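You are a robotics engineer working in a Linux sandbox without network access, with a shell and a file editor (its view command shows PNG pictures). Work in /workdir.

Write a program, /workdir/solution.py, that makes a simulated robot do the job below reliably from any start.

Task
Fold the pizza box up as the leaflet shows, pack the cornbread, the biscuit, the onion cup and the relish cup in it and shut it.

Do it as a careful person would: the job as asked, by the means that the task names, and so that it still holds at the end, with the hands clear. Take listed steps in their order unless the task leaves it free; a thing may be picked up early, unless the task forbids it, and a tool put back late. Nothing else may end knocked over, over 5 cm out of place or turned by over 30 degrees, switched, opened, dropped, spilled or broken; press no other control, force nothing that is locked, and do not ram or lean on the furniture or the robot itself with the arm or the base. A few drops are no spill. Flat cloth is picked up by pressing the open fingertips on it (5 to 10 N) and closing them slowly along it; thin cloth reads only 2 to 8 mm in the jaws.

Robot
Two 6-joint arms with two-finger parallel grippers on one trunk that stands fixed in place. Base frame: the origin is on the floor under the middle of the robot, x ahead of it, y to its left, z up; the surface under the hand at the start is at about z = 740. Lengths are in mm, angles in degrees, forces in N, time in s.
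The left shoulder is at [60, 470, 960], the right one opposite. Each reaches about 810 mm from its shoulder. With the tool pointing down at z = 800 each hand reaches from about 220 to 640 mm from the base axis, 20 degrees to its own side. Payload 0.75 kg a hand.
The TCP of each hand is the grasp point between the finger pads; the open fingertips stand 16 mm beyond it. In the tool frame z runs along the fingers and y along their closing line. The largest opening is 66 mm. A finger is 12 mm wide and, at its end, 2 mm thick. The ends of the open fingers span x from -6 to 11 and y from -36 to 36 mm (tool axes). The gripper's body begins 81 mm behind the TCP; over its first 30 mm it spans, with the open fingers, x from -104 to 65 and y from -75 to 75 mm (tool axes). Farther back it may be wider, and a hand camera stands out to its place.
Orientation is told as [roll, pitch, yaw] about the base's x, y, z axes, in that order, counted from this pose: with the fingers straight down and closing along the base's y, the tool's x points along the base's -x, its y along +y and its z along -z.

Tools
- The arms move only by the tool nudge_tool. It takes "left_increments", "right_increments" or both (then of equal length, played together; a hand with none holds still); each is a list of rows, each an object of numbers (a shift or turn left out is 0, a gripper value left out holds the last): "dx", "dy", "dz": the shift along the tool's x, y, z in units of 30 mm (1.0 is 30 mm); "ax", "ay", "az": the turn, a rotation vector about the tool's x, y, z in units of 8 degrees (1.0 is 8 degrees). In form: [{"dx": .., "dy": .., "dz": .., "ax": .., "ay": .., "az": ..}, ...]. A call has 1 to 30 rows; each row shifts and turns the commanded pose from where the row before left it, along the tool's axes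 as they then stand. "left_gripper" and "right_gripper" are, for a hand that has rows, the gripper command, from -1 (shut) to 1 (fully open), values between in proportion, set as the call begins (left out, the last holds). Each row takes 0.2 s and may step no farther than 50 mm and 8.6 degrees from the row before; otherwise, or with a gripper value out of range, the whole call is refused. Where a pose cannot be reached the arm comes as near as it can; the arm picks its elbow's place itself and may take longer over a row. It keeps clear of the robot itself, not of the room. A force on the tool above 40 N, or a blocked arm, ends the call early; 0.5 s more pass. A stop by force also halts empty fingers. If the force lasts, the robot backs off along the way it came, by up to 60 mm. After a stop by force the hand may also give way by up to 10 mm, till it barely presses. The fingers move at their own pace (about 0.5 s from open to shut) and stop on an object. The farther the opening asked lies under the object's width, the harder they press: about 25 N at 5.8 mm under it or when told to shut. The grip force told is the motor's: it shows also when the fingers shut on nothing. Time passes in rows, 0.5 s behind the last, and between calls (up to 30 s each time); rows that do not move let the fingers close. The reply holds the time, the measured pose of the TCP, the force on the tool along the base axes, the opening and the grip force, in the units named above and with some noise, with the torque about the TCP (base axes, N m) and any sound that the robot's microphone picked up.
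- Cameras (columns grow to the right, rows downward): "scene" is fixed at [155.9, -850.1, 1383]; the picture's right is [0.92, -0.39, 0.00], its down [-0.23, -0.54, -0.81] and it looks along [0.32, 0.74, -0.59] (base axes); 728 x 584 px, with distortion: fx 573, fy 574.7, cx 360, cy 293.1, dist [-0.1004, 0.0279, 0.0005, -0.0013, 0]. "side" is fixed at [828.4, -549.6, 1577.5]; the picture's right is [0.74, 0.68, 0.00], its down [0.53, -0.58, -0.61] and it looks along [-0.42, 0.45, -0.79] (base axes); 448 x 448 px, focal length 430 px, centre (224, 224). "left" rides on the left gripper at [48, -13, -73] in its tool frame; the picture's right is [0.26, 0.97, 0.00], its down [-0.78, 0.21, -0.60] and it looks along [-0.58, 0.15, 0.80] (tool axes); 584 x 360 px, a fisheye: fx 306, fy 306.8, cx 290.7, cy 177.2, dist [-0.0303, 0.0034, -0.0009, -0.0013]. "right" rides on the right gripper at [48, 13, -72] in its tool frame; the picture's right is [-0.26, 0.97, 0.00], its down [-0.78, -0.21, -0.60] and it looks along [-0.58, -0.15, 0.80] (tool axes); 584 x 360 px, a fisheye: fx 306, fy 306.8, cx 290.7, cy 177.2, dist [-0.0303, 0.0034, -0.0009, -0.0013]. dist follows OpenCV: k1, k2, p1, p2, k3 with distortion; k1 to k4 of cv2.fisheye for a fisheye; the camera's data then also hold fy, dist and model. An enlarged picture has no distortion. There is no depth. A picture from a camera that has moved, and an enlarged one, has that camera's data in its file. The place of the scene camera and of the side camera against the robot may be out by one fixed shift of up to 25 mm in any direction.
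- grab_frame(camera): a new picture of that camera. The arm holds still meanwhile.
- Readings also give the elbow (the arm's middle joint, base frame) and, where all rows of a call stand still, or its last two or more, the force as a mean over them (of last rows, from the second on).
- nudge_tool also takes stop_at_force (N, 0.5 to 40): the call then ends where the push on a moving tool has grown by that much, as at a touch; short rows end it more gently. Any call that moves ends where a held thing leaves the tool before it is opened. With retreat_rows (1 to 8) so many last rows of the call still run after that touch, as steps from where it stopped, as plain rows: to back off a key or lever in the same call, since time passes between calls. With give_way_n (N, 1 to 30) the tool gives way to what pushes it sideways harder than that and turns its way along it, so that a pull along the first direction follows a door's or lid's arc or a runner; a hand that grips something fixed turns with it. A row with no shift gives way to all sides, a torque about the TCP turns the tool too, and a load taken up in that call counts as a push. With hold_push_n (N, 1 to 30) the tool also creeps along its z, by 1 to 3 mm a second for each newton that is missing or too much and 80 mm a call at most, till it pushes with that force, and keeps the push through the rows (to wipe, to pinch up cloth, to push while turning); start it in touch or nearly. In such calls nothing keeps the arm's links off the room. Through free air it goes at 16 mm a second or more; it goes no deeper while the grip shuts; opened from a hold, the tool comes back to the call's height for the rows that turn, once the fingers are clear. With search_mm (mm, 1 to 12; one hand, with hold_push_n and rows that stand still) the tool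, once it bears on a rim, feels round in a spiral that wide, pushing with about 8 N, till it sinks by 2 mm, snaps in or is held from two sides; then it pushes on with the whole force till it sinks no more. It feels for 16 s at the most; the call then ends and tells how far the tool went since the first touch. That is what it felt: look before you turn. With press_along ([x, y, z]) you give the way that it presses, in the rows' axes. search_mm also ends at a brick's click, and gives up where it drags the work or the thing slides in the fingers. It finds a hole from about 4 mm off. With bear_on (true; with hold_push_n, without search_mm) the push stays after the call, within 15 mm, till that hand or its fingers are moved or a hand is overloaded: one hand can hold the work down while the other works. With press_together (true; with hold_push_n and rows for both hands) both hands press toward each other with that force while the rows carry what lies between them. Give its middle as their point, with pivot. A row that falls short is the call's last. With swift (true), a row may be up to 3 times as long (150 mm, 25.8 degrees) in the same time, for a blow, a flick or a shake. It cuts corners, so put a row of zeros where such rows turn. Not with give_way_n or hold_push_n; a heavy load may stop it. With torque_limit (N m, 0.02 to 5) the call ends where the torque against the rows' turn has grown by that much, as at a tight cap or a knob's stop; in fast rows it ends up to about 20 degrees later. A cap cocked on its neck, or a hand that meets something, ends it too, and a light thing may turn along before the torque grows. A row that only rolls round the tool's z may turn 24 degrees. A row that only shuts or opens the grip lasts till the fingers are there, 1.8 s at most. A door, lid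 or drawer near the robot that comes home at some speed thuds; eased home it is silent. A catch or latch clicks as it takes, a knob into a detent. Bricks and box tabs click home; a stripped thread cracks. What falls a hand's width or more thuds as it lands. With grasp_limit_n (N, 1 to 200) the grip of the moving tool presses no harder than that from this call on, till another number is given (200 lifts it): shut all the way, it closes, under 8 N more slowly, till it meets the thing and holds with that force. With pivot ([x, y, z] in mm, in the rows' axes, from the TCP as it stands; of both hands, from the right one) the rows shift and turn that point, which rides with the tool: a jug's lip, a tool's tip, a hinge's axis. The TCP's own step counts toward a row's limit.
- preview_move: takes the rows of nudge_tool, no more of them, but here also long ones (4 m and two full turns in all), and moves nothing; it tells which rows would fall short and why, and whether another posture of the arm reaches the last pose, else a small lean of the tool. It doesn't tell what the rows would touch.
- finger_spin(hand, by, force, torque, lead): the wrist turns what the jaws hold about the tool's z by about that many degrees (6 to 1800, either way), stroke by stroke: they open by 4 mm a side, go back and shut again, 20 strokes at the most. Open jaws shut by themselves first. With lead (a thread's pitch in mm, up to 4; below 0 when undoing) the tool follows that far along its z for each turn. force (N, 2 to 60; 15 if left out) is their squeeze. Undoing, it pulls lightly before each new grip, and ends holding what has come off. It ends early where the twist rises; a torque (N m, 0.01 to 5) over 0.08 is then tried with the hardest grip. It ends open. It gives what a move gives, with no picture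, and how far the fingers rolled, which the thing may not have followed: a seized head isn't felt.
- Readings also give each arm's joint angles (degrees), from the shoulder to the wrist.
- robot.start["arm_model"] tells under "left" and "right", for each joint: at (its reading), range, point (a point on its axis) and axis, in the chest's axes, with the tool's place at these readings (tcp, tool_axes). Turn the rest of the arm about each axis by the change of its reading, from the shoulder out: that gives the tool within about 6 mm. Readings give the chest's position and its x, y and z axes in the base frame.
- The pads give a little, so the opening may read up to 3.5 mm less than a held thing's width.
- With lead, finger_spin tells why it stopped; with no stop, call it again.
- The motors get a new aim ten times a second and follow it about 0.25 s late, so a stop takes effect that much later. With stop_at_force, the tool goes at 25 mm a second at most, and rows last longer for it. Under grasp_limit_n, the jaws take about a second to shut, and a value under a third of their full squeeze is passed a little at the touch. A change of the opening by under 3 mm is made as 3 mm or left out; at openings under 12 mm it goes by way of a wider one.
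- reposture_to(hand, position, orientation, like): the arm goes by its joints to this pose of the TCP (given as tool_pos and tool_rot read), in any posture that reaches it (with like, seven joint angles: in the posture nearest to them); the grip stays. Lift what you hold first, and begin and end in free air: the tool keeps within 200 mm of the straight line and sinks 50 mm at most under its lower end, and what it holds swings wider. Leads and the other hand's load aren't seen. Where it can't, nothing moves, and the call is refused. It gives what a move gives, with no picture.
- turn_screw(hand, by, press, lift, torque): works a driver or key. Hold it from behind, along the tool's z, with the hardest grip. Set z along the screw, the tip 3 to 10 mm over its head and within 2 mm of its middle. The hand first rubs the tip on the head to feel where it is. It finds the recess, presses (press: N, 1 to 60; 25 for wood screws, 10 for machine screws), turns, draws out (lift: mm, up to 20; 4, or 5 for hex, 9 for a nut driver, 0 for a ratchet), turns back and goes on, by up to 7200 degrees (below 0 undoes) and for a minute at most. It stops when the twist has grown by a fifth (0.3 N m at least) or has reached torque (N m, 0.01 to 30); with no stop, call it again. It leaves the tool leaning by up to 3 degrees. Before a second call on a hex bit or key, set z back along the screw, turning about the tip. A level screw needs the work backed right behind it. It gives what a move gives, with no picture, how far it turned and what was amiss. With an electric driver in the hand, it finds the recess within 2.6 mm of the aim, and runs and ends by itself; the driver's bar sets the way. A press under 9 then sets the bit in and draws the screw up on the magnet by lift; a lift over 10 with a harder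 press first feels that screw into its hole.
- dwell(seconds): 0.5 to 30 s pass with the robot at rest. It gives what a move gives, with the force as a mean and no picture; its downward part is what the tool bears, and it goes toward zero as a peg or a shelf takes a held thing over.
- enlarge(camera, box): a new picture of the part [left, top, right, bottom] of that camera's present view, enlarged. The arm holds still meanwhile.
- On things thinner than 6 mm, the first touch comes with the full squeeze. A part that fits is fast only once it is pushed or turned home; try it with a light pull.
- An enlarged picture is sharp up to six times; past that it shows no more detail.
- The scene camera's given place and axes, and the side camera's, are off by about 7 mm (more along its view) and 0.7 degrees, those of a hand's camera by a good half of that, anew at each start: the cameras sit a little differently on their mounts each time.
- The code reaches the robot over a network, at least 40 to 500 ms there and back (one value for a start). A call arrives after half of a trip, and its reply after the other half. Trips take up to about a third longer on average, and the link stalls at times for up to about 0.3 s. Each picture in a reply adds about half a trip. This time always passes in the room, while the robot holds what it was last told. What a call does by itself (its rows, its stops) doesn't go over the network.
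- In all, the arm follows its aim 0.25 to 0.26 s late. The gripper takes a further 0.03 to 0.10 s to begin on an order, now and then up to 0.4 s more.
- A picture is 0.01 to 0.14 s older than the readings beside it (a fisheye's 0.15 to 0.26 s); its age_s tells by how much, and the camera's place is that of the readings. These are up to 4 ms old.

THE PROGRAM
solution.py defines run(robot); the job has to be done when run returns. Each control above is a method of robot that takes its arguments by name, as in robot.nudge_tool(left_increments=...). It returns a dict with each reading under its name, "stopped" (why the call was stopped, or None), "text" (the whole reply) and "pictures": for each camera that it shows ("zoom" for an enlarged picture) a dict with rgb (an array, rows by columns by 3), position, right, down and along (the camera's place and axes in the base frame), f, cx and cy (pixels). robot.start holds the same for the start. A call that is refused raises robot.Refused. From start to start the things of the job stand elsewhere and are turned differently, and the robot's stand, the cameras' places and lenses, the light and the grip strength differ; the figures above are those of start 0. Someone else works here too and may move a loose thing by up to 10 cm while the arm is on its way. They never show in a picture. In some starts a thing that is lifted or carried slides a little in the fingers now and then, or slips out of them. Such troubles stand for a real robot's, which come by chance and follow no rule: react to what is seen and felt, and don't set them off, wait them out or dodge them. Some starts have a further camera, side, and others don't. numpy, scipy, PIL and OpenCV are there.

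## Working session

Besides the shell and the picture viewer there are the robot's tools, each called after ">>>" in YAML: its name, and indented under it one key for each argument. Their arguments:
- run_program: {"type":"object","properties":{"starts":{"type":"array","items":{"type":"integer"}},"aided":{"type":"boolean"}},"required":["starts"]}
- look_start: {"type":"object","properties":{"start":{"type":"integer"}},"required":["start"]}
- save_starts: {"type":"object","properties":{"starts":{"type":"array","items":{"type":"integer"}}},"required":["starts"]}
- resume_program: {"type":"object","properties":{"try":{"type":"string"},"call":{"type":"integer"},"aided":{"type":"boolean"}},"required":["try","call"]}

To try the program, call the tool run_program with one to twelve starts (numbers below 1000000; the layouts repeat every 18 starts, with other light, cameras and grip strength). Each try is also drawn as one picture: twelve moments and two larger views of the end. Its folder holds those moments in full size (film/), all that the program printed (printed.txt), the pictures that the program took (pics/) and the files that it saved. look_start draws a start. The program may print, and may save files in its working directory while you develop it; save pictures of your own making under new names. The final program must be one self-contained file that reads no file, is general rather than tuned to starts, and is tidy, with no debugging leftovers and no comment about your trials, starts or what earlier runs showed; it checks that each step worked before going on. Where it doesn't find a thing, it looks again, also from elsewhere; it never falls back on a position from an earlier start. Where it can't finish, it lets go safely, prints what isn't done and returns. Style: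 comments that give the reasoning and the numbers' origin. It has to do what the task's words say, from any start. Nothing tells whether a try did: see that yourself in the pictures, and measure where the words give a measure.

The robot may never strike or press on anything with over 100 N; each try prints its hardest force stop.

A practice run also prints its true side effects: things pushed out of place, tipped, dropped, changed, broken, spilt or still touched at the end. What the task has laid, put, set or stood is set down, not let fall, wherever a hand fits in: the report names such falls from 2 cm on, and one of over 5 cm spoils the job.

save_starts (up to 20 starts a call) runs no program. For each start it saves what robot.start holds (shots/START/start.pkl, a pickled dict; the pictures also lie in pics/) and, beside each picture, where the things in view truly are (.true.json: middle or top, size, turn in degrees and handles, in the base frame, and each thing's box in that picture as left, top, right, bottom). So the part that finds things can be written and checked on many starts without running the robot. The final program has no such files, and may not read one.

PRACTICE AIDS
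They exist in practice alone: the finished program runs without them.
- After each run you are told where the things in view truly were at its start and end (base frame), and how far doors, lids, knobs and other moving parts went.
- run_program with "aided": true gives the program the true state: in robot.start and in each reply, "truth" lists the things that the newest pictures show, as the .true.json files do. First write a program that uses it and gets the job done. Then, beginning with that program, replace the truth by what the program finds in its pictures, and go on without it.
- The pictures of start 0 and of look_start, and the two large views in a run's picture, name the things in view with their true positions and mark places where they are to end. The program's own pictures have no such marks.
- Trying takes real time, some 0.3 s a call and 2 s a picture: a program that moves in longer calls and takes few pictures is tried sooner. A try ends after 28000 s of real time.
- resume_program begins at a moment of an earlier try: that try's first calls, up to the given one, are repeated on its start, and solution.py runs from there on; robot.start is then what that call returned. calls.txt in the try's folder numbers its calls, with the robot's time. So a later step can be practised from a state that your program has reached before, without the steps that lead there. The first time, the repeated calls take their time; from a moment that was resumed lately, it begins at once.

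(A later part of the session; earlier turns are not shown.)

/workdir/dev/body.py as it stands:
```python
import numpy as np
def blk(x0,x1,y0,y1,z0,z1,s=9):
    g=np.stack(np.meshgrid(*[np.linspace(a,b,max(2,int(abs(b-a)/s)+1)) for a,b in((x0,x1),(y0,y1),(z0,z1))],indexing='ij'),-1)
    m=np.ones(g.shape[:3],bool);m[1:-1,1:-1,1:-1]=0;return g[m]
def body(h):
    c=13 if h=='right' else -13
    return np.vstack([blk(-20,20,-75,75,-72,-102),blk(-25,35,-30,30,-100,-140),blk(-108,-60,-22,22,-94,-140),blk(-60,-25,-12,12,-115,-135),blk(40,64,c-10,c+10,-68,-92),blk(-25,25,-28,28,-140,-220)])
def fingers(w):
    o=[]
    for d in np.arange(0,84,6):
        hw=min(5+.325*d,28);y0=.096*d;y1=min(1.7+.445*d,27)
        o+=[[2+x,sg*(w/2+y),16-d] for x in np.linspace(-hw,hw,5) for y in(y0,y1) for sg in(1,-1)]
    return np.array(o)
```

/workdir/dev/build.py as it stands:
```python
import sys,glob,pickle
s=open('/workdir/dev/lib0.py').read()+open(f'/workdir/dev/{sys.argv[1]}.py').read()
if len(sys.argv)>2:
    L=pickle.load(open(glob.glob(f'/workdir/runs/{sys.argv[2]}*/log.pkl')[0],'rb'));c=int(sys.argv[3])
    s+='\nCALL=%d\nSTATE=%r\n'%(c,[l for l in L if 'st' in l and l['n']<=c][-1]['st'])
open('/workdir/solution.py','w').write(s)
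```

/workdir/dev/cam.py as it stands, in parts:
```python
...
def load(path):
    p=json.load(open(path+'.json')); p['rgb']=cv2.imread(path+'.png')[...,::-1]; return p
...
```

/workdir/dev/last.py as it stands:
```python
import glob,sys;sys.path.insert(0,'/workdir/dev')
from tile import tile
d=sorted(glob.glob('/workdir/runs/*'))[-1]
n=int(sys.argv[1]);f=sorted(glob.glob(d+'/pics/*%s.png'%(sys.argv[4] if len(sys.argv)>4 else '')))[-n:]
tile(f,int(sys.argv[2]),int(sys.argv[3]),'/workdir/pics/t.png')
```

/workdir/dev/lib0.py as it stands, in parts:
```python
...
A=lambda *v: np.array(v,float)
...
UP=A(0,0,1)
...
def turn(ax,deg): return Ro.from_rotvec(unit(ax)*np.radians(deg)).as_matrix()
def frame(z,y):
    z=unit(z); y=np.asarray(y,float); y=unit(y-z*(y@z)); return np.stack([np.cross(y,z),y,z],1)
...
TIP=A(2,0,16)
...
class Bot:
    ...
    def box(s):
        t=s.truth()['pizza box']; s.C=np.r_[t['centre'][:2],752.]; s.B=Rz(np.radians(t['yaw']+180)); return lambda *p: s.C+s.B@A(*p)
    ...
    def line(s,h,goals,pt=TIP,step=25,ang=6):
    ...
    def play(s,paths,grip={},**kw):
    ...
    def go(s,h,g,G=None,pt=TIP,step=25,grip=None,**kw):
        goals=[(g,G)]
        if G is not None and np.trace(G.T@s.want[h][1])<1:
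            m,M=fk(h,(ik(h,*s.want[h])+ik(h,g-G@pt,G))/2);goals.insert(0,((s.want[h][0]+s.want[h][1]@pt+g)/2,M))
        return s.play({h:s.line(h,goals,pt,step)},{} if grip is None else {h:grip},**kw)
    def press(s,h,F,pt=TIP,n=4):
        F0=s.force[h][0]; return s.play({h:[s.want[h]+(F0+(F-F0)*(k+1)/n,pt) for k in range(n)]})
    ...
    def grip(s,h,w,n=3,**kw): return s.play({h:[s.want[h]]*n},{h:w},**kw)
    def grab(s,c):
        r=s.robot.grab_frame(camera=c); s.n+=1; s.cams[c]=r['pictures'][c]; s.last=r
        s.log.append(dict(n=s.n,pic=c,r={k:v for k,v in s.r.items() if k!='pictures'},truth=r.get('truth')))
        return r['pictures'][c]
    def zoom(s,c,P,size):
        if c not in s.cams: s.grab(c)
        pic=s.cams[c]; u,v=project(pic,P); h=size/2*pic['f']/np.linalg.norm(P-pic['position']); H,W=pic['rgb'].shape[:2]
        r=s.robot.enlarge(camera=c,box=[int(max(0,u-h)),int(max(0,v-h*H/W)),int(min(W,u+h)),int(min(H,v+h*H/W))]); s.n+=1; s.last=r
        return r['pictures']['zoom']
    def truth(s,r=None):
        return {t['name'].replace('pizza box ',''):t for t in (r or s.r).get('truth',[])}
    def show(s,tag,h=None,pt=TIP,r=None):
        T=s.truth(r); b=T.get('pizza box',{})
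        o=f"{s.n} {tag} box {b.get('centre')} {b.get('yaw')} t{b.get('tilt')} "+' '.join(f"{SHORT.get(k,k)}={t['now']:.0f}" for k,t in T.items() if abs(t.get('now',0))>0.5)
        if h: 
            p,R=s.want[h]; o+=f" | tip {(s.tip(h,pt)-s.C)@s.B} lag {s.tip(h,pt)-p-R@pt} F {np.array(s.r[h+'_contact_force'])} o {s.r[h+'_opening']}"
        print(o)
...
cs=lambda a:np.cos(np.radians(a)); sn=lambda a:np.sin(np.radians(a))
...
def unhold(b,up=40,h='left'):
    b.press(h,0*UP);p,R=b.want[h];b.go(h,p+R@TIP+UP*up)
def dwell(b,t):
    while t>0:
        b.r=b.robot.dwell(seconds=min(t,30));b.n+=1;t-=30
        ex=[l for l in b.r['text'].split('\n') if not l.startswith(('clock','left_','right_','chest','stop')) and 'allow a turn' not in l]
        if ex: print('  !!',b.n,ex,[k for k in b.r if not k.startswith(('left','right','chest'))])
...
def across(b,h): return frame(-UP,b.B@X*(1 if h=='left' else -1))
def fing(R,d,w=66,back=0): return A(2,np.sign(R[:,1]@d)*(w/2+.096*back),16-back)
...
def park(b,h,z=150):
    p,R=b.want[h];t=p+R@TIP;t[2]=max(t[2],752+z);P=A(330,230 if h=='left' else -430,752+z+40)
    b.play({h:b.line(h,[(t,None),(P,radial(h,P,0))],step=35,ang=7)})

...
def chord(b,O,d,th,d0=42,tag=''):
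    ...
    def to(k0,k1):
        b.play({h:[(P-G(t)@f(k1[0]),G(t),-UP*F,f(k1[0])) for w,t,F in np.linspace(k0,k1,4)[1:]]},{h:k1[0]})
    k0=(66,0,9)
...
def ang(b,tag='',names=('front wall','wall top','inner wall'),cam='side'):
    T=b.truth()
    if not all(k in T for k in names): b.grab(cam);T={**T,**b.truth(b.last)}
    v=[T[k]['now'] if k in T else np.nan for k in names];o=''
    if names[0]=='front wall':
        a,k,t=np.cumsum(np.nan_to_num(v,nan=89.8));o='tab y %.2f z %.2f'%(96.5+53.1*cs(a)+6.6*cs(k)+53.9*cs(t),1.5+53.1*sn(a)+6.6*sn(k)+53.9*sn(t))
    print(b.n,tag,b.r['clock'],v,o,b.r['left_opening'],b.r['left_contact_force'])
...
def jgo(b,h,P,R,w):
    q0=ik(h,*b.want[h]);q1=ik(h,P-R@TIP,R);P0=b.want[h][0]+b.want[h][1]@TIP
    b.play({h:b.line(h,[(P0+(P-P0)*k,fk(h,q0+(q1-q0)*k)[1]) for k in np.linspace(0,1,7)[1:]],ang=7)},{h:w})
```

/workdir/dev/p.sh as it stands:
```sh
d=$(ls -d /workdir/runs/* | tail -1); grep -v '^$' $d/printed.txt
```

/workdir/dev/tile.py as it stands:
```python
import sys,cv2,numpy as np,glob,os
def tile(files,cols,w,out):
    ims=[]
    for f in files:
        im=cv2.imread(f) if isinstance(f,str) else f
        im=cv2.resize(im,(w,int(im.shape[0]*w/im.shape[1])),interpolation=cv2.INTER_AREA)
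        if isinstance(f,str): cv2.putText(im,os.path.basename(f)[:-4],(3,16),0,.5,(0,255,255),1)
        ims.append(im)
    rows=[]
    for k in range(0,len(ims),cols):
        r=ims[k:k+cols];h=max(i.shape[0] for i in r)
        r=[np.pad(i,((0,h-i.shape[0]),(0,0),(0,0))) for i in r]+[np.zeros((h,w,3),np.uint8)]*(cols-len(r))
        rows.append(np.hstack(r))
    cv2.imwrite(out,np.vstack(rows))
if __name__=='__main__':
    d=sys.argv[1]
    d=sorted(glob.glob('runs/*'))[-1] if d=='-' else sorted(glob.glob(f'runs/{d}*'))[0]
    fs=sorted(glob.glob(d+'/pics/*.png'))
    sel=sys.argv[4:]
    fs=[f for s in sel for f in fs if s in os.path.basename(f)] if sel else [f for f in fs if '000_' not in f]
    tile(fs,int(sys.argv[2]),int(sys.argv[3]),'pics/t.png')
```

```bash
cd /workdir && sed -i 's/for w,t,F in np.linspace(k0,k1,4)\[1:\]/for w,t,F in np.linspace(k0,k1,5)[1:]/' dev/lib0.py
cat >> dev/lib0.py <<'E'
def lidpt(b,l,s,o=0,x=0): return A(x,-96.7-53.3*cs(b)-s*cs(b+l)-o*sn(b+l),1.5+53.3*sn(b)+s*sn(b+l)-o*cs(b+l))
def look(b,tag,h=None): b.grab('side');b.show(tag,h,r=b.last)
def raiselid(b):
    W=b.box();h='right'
    def at(a,t,back=0):
        d=A(0,-cs(a+t),sn(a+t));return W(*(lidpt(a,0,182,0,-30)+d*(22+back))),b.B@frame(-d,A(0,sn(a+t),cs(a+t)))
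    jgo(b,h,*at(0,80,70),44);b.go(h,at(0,80)[0],step=10);b.grip(h,0)
    b.play({h:b.line(h,[at(a,np.interp(a,[45,82],[80,55])) for a in np.linspace(0,82,21)[1:]])});dwell(b,5);look(b,'raised',h)
    b.play({h:b.line(h,[at(a,np.interp(a,[47,82],[84,55])) for a in np.linspace(82,47,9)[1:]])});b.grip(h,40);b.go(h,at(47,84,70)[0]);look(b,'rest')
def shut(b):
    W=b.box();h='right';L='left';S=110
    def at(a,l,e,o=0): return W(*lidpt(a,l,S,1.5+5*abs(cs(a+l-e))+o,10)),turn(b.B@X,90-e)@across(b,h)
    def to(p,q,n): b.play({h:b.line(h,[at(*k) for k in np.linspace(p,q,n+1)[1:]])})
    P,R=at(47,0,15,25);b.go(h,W(0,-330,260));jgo(b,h,W(10,-350,170),R,66);b.go(h,P-R[:,2]*90);b.go(h,P);look(b,'behind',h)
    to((40,0,15),(92,0,40),16);look(b,'up',h);to((92,0,40),(91,28,50),8);look(b,'62',h)
    b.press(L,0*UP);b.grip(L,40);b.go(L,W(-30,100,72),turn(b.B@X,-12)@b.want[L][1],step=10)
    RL=turn(b.B@X,-35)@across(b,L);jgo(b,L,W(0,160,90),RL,66);look(b,'let go',h)
    to((91,28,50),(90,45,55),8);look(b,'45',h);to((90,45,55),(90,70,60),10);look(b,'20',h);b.zoom('side',W(0,0,60),400)
    W=b.box();f=A(7,0,16)
    b.go(L,W(0,125,62),pt=f);b.go(L,W(0,81,62),pt=f,step=4);look(b,'tuck',L);b.zoom('side',W(0,0,60),400)
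    b.play({h:b.line(h,[at(90,l,60) for l in np.linspace(70,82,13)[1:]]),L:b.line(L,[(W(0,y,62),None) for y in np.interp(range(12),[6,11],[81,87])],f)});look(b,'in',h)
    b.go(L,W(0,160,90),pt=f);to((90,82,60),(90,90,60),8);b.press(h,-UP*10);dwell(b,8);look(b,'shut',h)
    unhold(b,100,h);park(b,h);park(b,L)
    for k in range(3): ang(b,'',('back wall','lid','lid flap'));dwell(b,30)
    b.zoom('side',W(0,0,30),350);b.zoom('scene',W(0,0,30),350)
E
cat > dev/e10.py <<'E'
def main(b):
    W=b.box();h='right';L='left';p,R=b.want[h];f=fing(R,-X,15);P=p+R@f
    b.go(h,P,turn(b.B@Y,30)@R,fing(R,-X,66),6,66);b.press(h,0*UP);b.go(h,P+UP*80,turn(b.B@Y,48)@R,fing(R,-X,66))
    chord(b,W(-86.3,-250,0),b.B@X,158,tag='ch');look(b,'chorded')
    b.press(L,0*UP);p,R=b.want[L];b.go(L,p+R@TIP+A(10,58,0),step=8);b.press(L,-UP*10);look(b,'moved')
    raiselid(b);shut(b)
E
python3 dev/build.py e10 049 275; python3 dev/dry.py 0 395 -60 | cut -c1-150
```

```text
dry ok31 {'LIMIT right'} [ 56.  54.  33. -32. 129.  44.]
57 {'CLOSE 18 at [  9.  46. 245.] L [-1. 84. 79.] R [ 10.  -0. 110.]'} 
60 {'CLOSE 6 at [  9.  52. 224.] L [-2. 90. 79.] R [10.  6. 88.]'} 
```

```bash
cd /workdir && sed -i 's/b.go(h,at(47,84,70)\[0\])/b.go(h,at(47,80,35)[0]+UP*12,at(47,72)[1])/; s/\[47,82\],\[84,55\]/[47,82],[80,55]/; s/abs(cs(a+l-e))+o,10)/abs(cs(a+l-e))+o,32)/; s/W(10,-350,170)/W(32,-350,170)/; s/W(0,160,90)/W(-32,160,90)/g; s/W(0,125,62)/W(-32,125,62)/; s/W(0,81,62)/W(-32,81,62)/; s/W(0,y,62)/W(-32,y,62)/; s/b.go(h,W(0,-330,260))/b.go(h,W(-30,-225,260));b.go(h,W(0,-330,260))/' dev/lib0.py; python3 dev/build.py e10 049 275; python3 dev/dry.py 0 395 -60 | cut -c1-150
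```

```text
dry ok31 {'LIMIT right'} [ 56.  54.  33. -32. 129.  44.]
```

```bash
cd /workdir && sed -i 's/\[45,82\],\[80,55\]/[45,82],[80,47]/; s/\[47,82\],\[80,55\]/[47,82],[80,47]/' dev/lib0.py; python3 dev/build.py e10 049 275; python3 dev/dry.py 0 395 -60 | cut -c1-150
```

```text
dry ok
```

>>> resume_program:
  try: "049_start0"
  call: 275
  aided: true

```text
start 0: the program ran to its end; ended at 928 s after 80 calls; force stops 0; side effects: none; picture: runs/050_start0/film.png
truly, at the start (base frame, mm): pizza box middle [452.0, -150.0, 753.0], turned -179.0 degrees; cornbread middle [334.0, 158.0, 770.0], turned -68.0 degrees; pizza box inside top [452.0, -151.0, 755.0], turned -179.0 degrees; biscuit middle [406.0, 170.0, 769.0], turned 103.0 degrees; onion cup middle [490.0, 164.0, 766.0], turned 91.0 degrees; relish cup middle [569.0, 165.0, 766.0], turned 91.0 degrees; sheet pan middle [435.0, 220.0, 757.0], turned 126.0 degrees; pizza box right side middle [334.0, -151.0, 753.0], turned to 0.0 degrees (shut 90.0, open 0.0); pizza box right front ear middle [333.0, -29.0, 753.0], turned to -0.0 degrees (shut 90.0, open 0.0); black packing board middle [453.0, -171.0, 746.0], turned -89.0 degrees; pizza box front wall middle [451.0, -26.0, 753.0], turned to -0.0 degrees (shut 90.0, open 0.0); pizza box right back ear middle [336.0, -274.0, 753.0], turned to 0.0 degrees (shut 90.0, open 0.0); pizza box inner wall middle [450.0, 33.0, 753.0], turned to 0.0 degrees (shut 90.0, open 0.0); pizza box wall top middle [451.0, 3.0, 753.0], turned to -0.0 degrees (shut 90.0, open 0.0); pizza box back wall middle [454.0, -273.0, 753.0], turned to -0.0 degrees (shut 90.0, open 0.0); pizza box left side middle [570.0, -148.0, 753.0], turned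 to 0.0 degrees (shut 90.0, open 0.0)
truly, at the end (base frame, mm): pizza box middle [391.0, -60.0, 753.0], turned 179.0 degrees; cornbread middle [334.0, 159.0, 770.0], turned -68.0 degrees; pizza box inside top [391.0, -61.0, 755.0], turned 179.0 degrees; biscuit middle [406.0, 170.0, 769.0], turned 103.0 degrees; onion cup middle [490.0, 164.0, 766.0], turned 91.0 degrees; relish cup middle [569.0, 165.0, 766.0], turned 91.0 degrees; pizza box lid flap middle [385.0, -371.0, 863.0], turned to 80.3 degrees (shut 90.0, open 0.0); pizza box right lid wing middle [300.0, -284.0, 829.0], turned to 91.3 degrees (shut 90.0, open 0.0); pizza box lid middle [386.0, -290.0, 808.0], turned to -1.4 degrees (shut 90.0, open 0.0); sheet pan middle [435.0, 221.0, 757.0], turned 126.0 degrees; pizza box left lid wing middle [472.0, -287.0, 829.0], turned to 94.2 degrees (shut 90.0, open 0.0); pizza box wall top middle [393.0, 34.0, 807.0], turned to 89.2 degrees (shut 90.0, open 0.0); pizza box right front ear middle [330.0, 35.0, 780.0], turned to 89.6 degrees (shut 90.0, open 0.0); pizza box front wall middle [393.0, 37.0, 780.0], turned to 89.5 degrees (shut 90.0, open 0.0); pizza box inner wall middle [393.0, 30.0, 780.0], turned to 90.0 degrees (shut 90.0, open 0.0); pizza box back wall middle [389.0, -181.0, 764.0], turned to 23.0 degrees (shut 90.0, open 0.0)
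truly, parts that move: pizza box right side turns from 90 (shut) to 0 (open) degrees: 0 at the start, 0 to 89.3 on the way, 89.3 at the end; pizza box right front ear turns from 90 (shut) to 0 (open) degrees: -0 at the start, -0 to 89.9 on the way, 89.6 at the end; pizza box front wall turns from 90 (shut) to 0 (open) degrees: -0 at the start, -0 to 90.4 on the way, 89.5 at the end; pizza box right back ear turns from 90 (shut) to 0 (open) degrees: 0 at the start, 0 to 85.6 on the way, 85.6 at the end; pizza box inner wall turns from 90 (shut) to 0 (open) degrees: 0 at the start, 0 to 90.1 on the way, 90 at the end; pizza box wall top turns from 90 (shut) to 0 (open) degrees: -0 at the start, -0 to 90.6 on the way, 89.2 at the end; pizza box back wall turns from 90 (shut) to 0 (open) degrees: -0 at the start, -0 to 23.3 on the way, 23 at the end; pizza box left side turns from 90 (shut) to 0 (open) degrees: 0 at the start, 0 to 89.3 on the way, 89.3 at the end
```

```bash
cd /workdir && sh dev/p.sh | sed -E 's/ (fw|iw|wt|nfe|ffe|ns|fs)=[0-9]+//g' | grep -v ' ch w'| head -40; python3 dev/last.py 4 2 600 zoom
```

```text
282 ch down box [384.0, -117.0, 753.0] 179.0 t0 nw=75 lf=80 nbe=85 | tip [ -48.  -250.1    4.6] lag [-3.7  0.1 -0.4] F [ 1.1  0.4 11.8] o 66.0
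291 ch max box [384.0, -117.0, 753.0] 179.0 t0 nw=154 lf=80 fwg=95 nbe=85 | tip [ -51.2 -248.7    4.9] lag [-6.1  1.5 -1. ] F [-10.9  -2.9  21.3] o 13.6
299 ch set box [385.0, -117.0, 753.0] 179.0 t0 nw=91 lf=80 nbe=85
300 chorded box [385.0, -117.0, 753.0] 179.0 t0 nw=91 lf=80 nbe=85
304 moved box [388.0, -62.0, 753.0] 178.0 t0 nw=91 lf=80 nbe=85
310 raised box [390.0, -59.0, 753.0] 179.0 t0 lf=46 nw=91 lid=10 fwg=95 | tip [ -34.5 -114.8  250. ] lag [-4.5  1.  -1.6] F [-7.3 -9.6 -1.9] o 2.0
314 rest box [390.0, -59.0, 753.0] 179.0 t0 lf=80 nw=91 lid=-2 nbe=86
320 behind box [390.0, -58.0, 753.0] 179.0 t0 lid=-3 fwg=94 lf=81 nw=91 | tip [  27.7 -232.1   99.8] lag [-4.3 -1.4 -0.2] F [ 1.7 -1.2  2.4] o 66.0
322 up box [391.0, -57.0, 753.0] 180.0 t0 fbe=85 fwg=94 bw=23 lid=-1 | tip [ 30.7 -96.8 161.8] lag [-1.4 -1.2 -3. ] F [-8.1 -4.1  0.5] o 66.0
324 62 box [391.0, -57.0, 753.0] 180.0 t0 fbe=85 bw=23 nbe=86 | tip [ 30.2 -46.9 150.4] lag [-1.8 -1.5 -2.2] F [-6.6 -5.   0.6] o 66.0
329 let go box [391.0, -60.0, 753.0] 179.0 t0 fbe=85 bw=23 nbe=86 | tip [ 31.2 -45.7 150.5] lag [-0.8 -0.4 -2.1] F [-4.6 -3.6  0.4] o 66.0
331 45 box [391.0, -60.0, 753.0] 179.0 t0 fbe=85 nbe=86 bw=23 | tip [ 31.3 -22.6 130.9] lag [-0.7 -2.  -3.4] F [-8.2 -6.7  0.2] o 66.0
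333 20 box [391.0, -60.0, 753.0] 179.0 t0 fbe=85 nbe=86 bw=23 | tip [30.4  3.8 93. ] lag [-1.6 -2.  -1.6] F [-7.7 -7.4  1.7] o 66.0
337 tuck box [391.0, -60.0, 753.0] 179.0 t0 fbe=85 nbe=86 bw=23 | tip [-31.7  80.   64.4] lag [ 0.4  3.1 -0.5] F [-5.7  8.   1.7] o 65.5
340 in box [391.0, -60.0, 753.0] 179.0 t0 fbe=85 nbe=86 bw=23 | tip [30.5 10.3 72.2] lag [-1.5 -1.5 -1.2] F [-4.4 -5.5  3.3] o 66.0
345 shut box [391.0, -60.0, 753.0] 179.0 t0 fbe=85 bw=23 nbe=86 | tip [24.4  4.2 39. ] lag [ -7.8  -9.  -19.8] F [ 0.5 -0.9  2. ] o 66.0
349  835.1 [23.0, -1.4, 80.3]  65.5 [1.1, -1.1, -4.4]
350  865.7 [23.0, -1.4, 80.3]  65.5 [1.8, -1.4, -1.3]
351  896.4 [23.0, -1.4, 80.3]  65.5 [0.9, 0.0, -0.9]
```

View /workdir/pics/t.png

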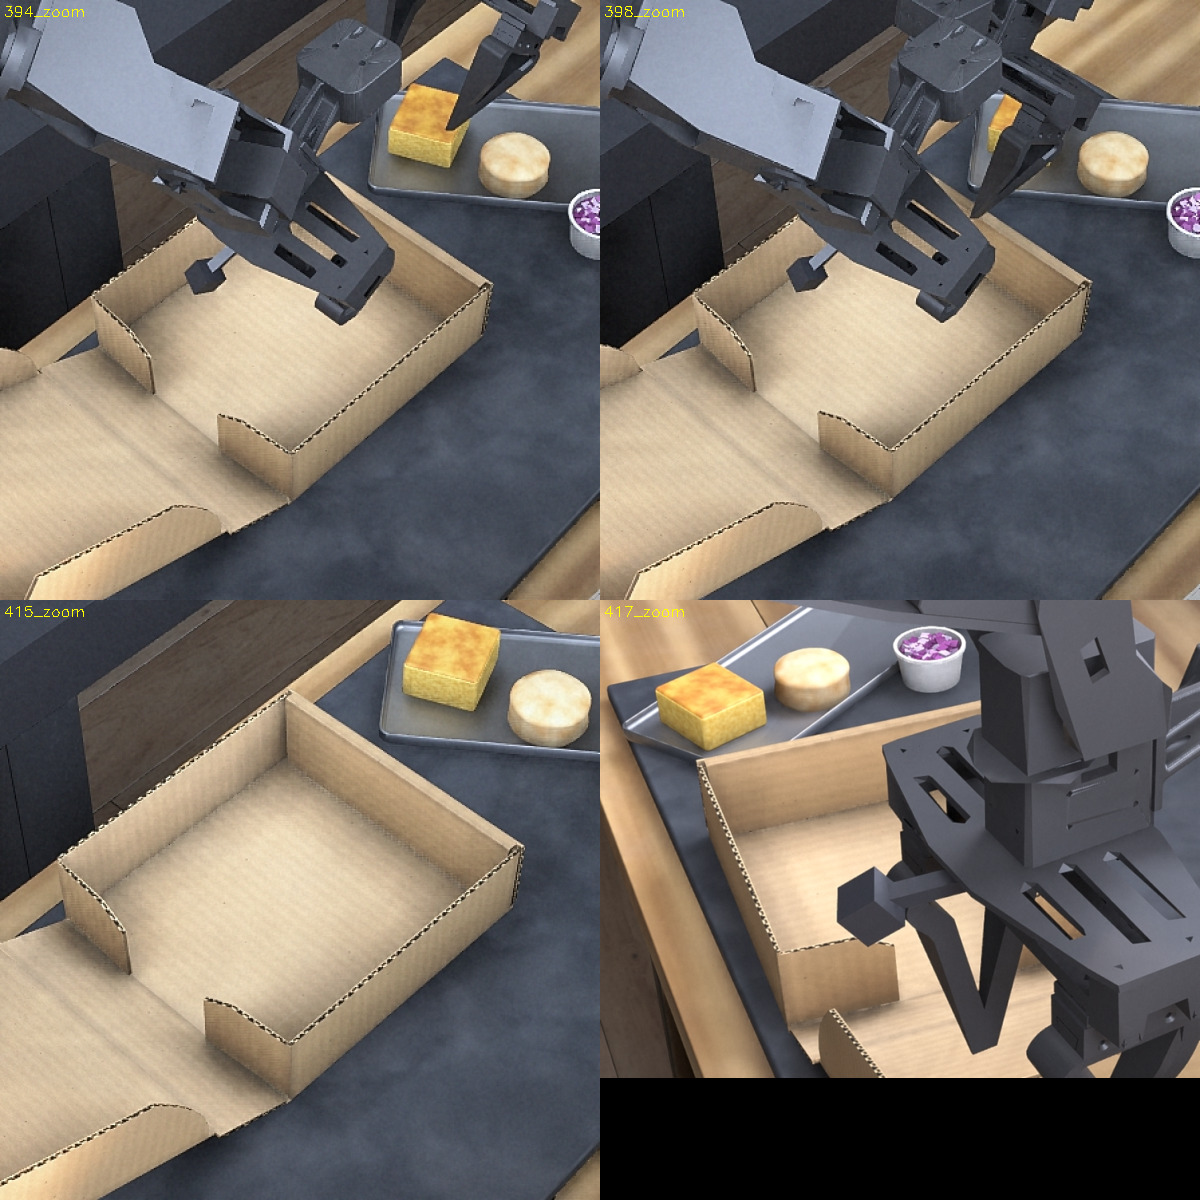

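```bash
cd /workdir
python3 - <<'E'
import pickle,numpy as np
for x in pickle.load(open('runs/050_start0/log.pkl','rb')):
    if 306<x['n']<323:
        T={t['name'].replace('pizza box ',''):t for t in (x.get('truth') or x['r']['truth'])}
        if 'lid' in T:
            p=np.array(T['lid']['pivot'])-np.array(T['pizza box']['centre']);print(x['n'],T['lid']['now'],np.degrees(np.arctan2(p[2],-p[1]-96.7)).round(1),T.get('lid flap',{}).get('now'))
E
```

```text
307 -0.0 0.0 79.1
308 11.5 73.3 45.8
310 9.9 74.6 45.7
311 2.9 44.8 79.5
312 -1.6 25.5 79.6
313 -1.6 25.5 79.6
314 -1.6 25.5 79.6
317 -1.6 25.5 79.6
318 -1.6 25.5 79.6
319 -3.4 16.6 82.7
320 -3.4 16.6 80.6
321 -1.2 23.1 None
322 -1.2 23.1 None
```

```bash
cd /workdir && python3 - <<'E'
l=open('dev/lib0.py').read()
l=l[:l.index('def raiselid')]+'''def raiselid(b):
    W=b.box();h='right'
    def at(a,back=0):
        k=np.interp(a,[0,20,95,115],[0,0,10,25]);g=min(a+80,122);d=A(0,-cs(a+80),sn(a+80))
        return W(*(lidpt(a-k,k,182,0,-30)+d*(22+back))),b.B@frame(A(0,cs(g),-sn(g)),A(0,sn(g),cs(g)))
    jgo(b,h,*at(0,70),44);b.go(h,at(0)[0],step=10);b.grip(h,0)
    b.play({h:b.line(h,[at(a) for a in np.linspace(0,42,11)[1:]])})
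    f=lambda w:A(2,-w/2+1,16)
    b.play({h:[(at(a)[0]-at(a)[1]@f(w),at(a)[1]) for a,w in ((44,14),(47,26),(50,30))]},{h:30})
    b.play({h:b.line(h,[at(a) for a in np.linspace(50,112,15)[1:]],f(30))});dwell(b,6);look(b,'raised',h);print(b.truth(b.last).get('lid'))
    b.play({h:b.line(h,[at(a) for a in np.linspace(112,38,16)[1:]],f(30))});b.go(h,at(38,50)[0]);look(b,'rest');print(b.truth(b.last).get('lid'))
'''+l[l.index('def shut'):]
l=l.replace("P,R=at(47,0,15,25);b.go(h,W(-30,-225,260));b.go(h,W(0,-330,260));jgo(b,h,W(32,-350,170),R,66);b.go(h,P-R[:,2]*90)","P,R=at(21,0,13);b.go(h,W(0,-340,240));jgo(b,h,W(32,-380,170),R,66);b.go(h,P-R[:,2]*110)").replace("to((40,0,15),(92,0,40),16)","to((21,0,13),(48,0,13),7);to((48,0,13),(85,7,40),12)").replace("to((92,0,40),(91,28,50),8)","to((85,7,40),(91,28,50),8)").replace('S=110','S=125')
open('dev/lib0.py','w').write(l)
E
cat > dev/e10.py <<'E'
def main(b):
    raiselid(b);shut(b)
E
python3 dev/build.py e10 050 303; python3 dev/dry.py 0 390 -60 | cut -c1-150
```

```text
dry ok6 {'LIMIT right', 'CLOSE 2 at [-50.  98. 256.] L [-22.  91.  38.] R [-28.  12. 225.]'} [ 60.  72.   1. -20. 133.  50.]
8 {'LIMIT right'} [ 57.  62.  13. -21. 129.  48.]
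```

```bash
cd /workdir && wc -l dev/*.py
```

```text
   13 dev/body.py
    6 dev/build.py
   66 dev/cal.py
   23 dev/cal2.py
   15 dev/cam.py
   42 dev/dry.py
   19 dev/e1.py
    2 dev/e10.py
   33 dev/e11.py
   24 dev/e12.py
   31 dev/e2.py
   18 dev/e3.py
   15 dev/e4.py
   34 dev/e5.py
   25 dev/e6.py
   15 dev/e7.py
   22 dev/e8.py
   10 dev/e9.py
    5 dev/last.py
  332 dev/lib0.py
   21 dev/tile.py
  771 total
```

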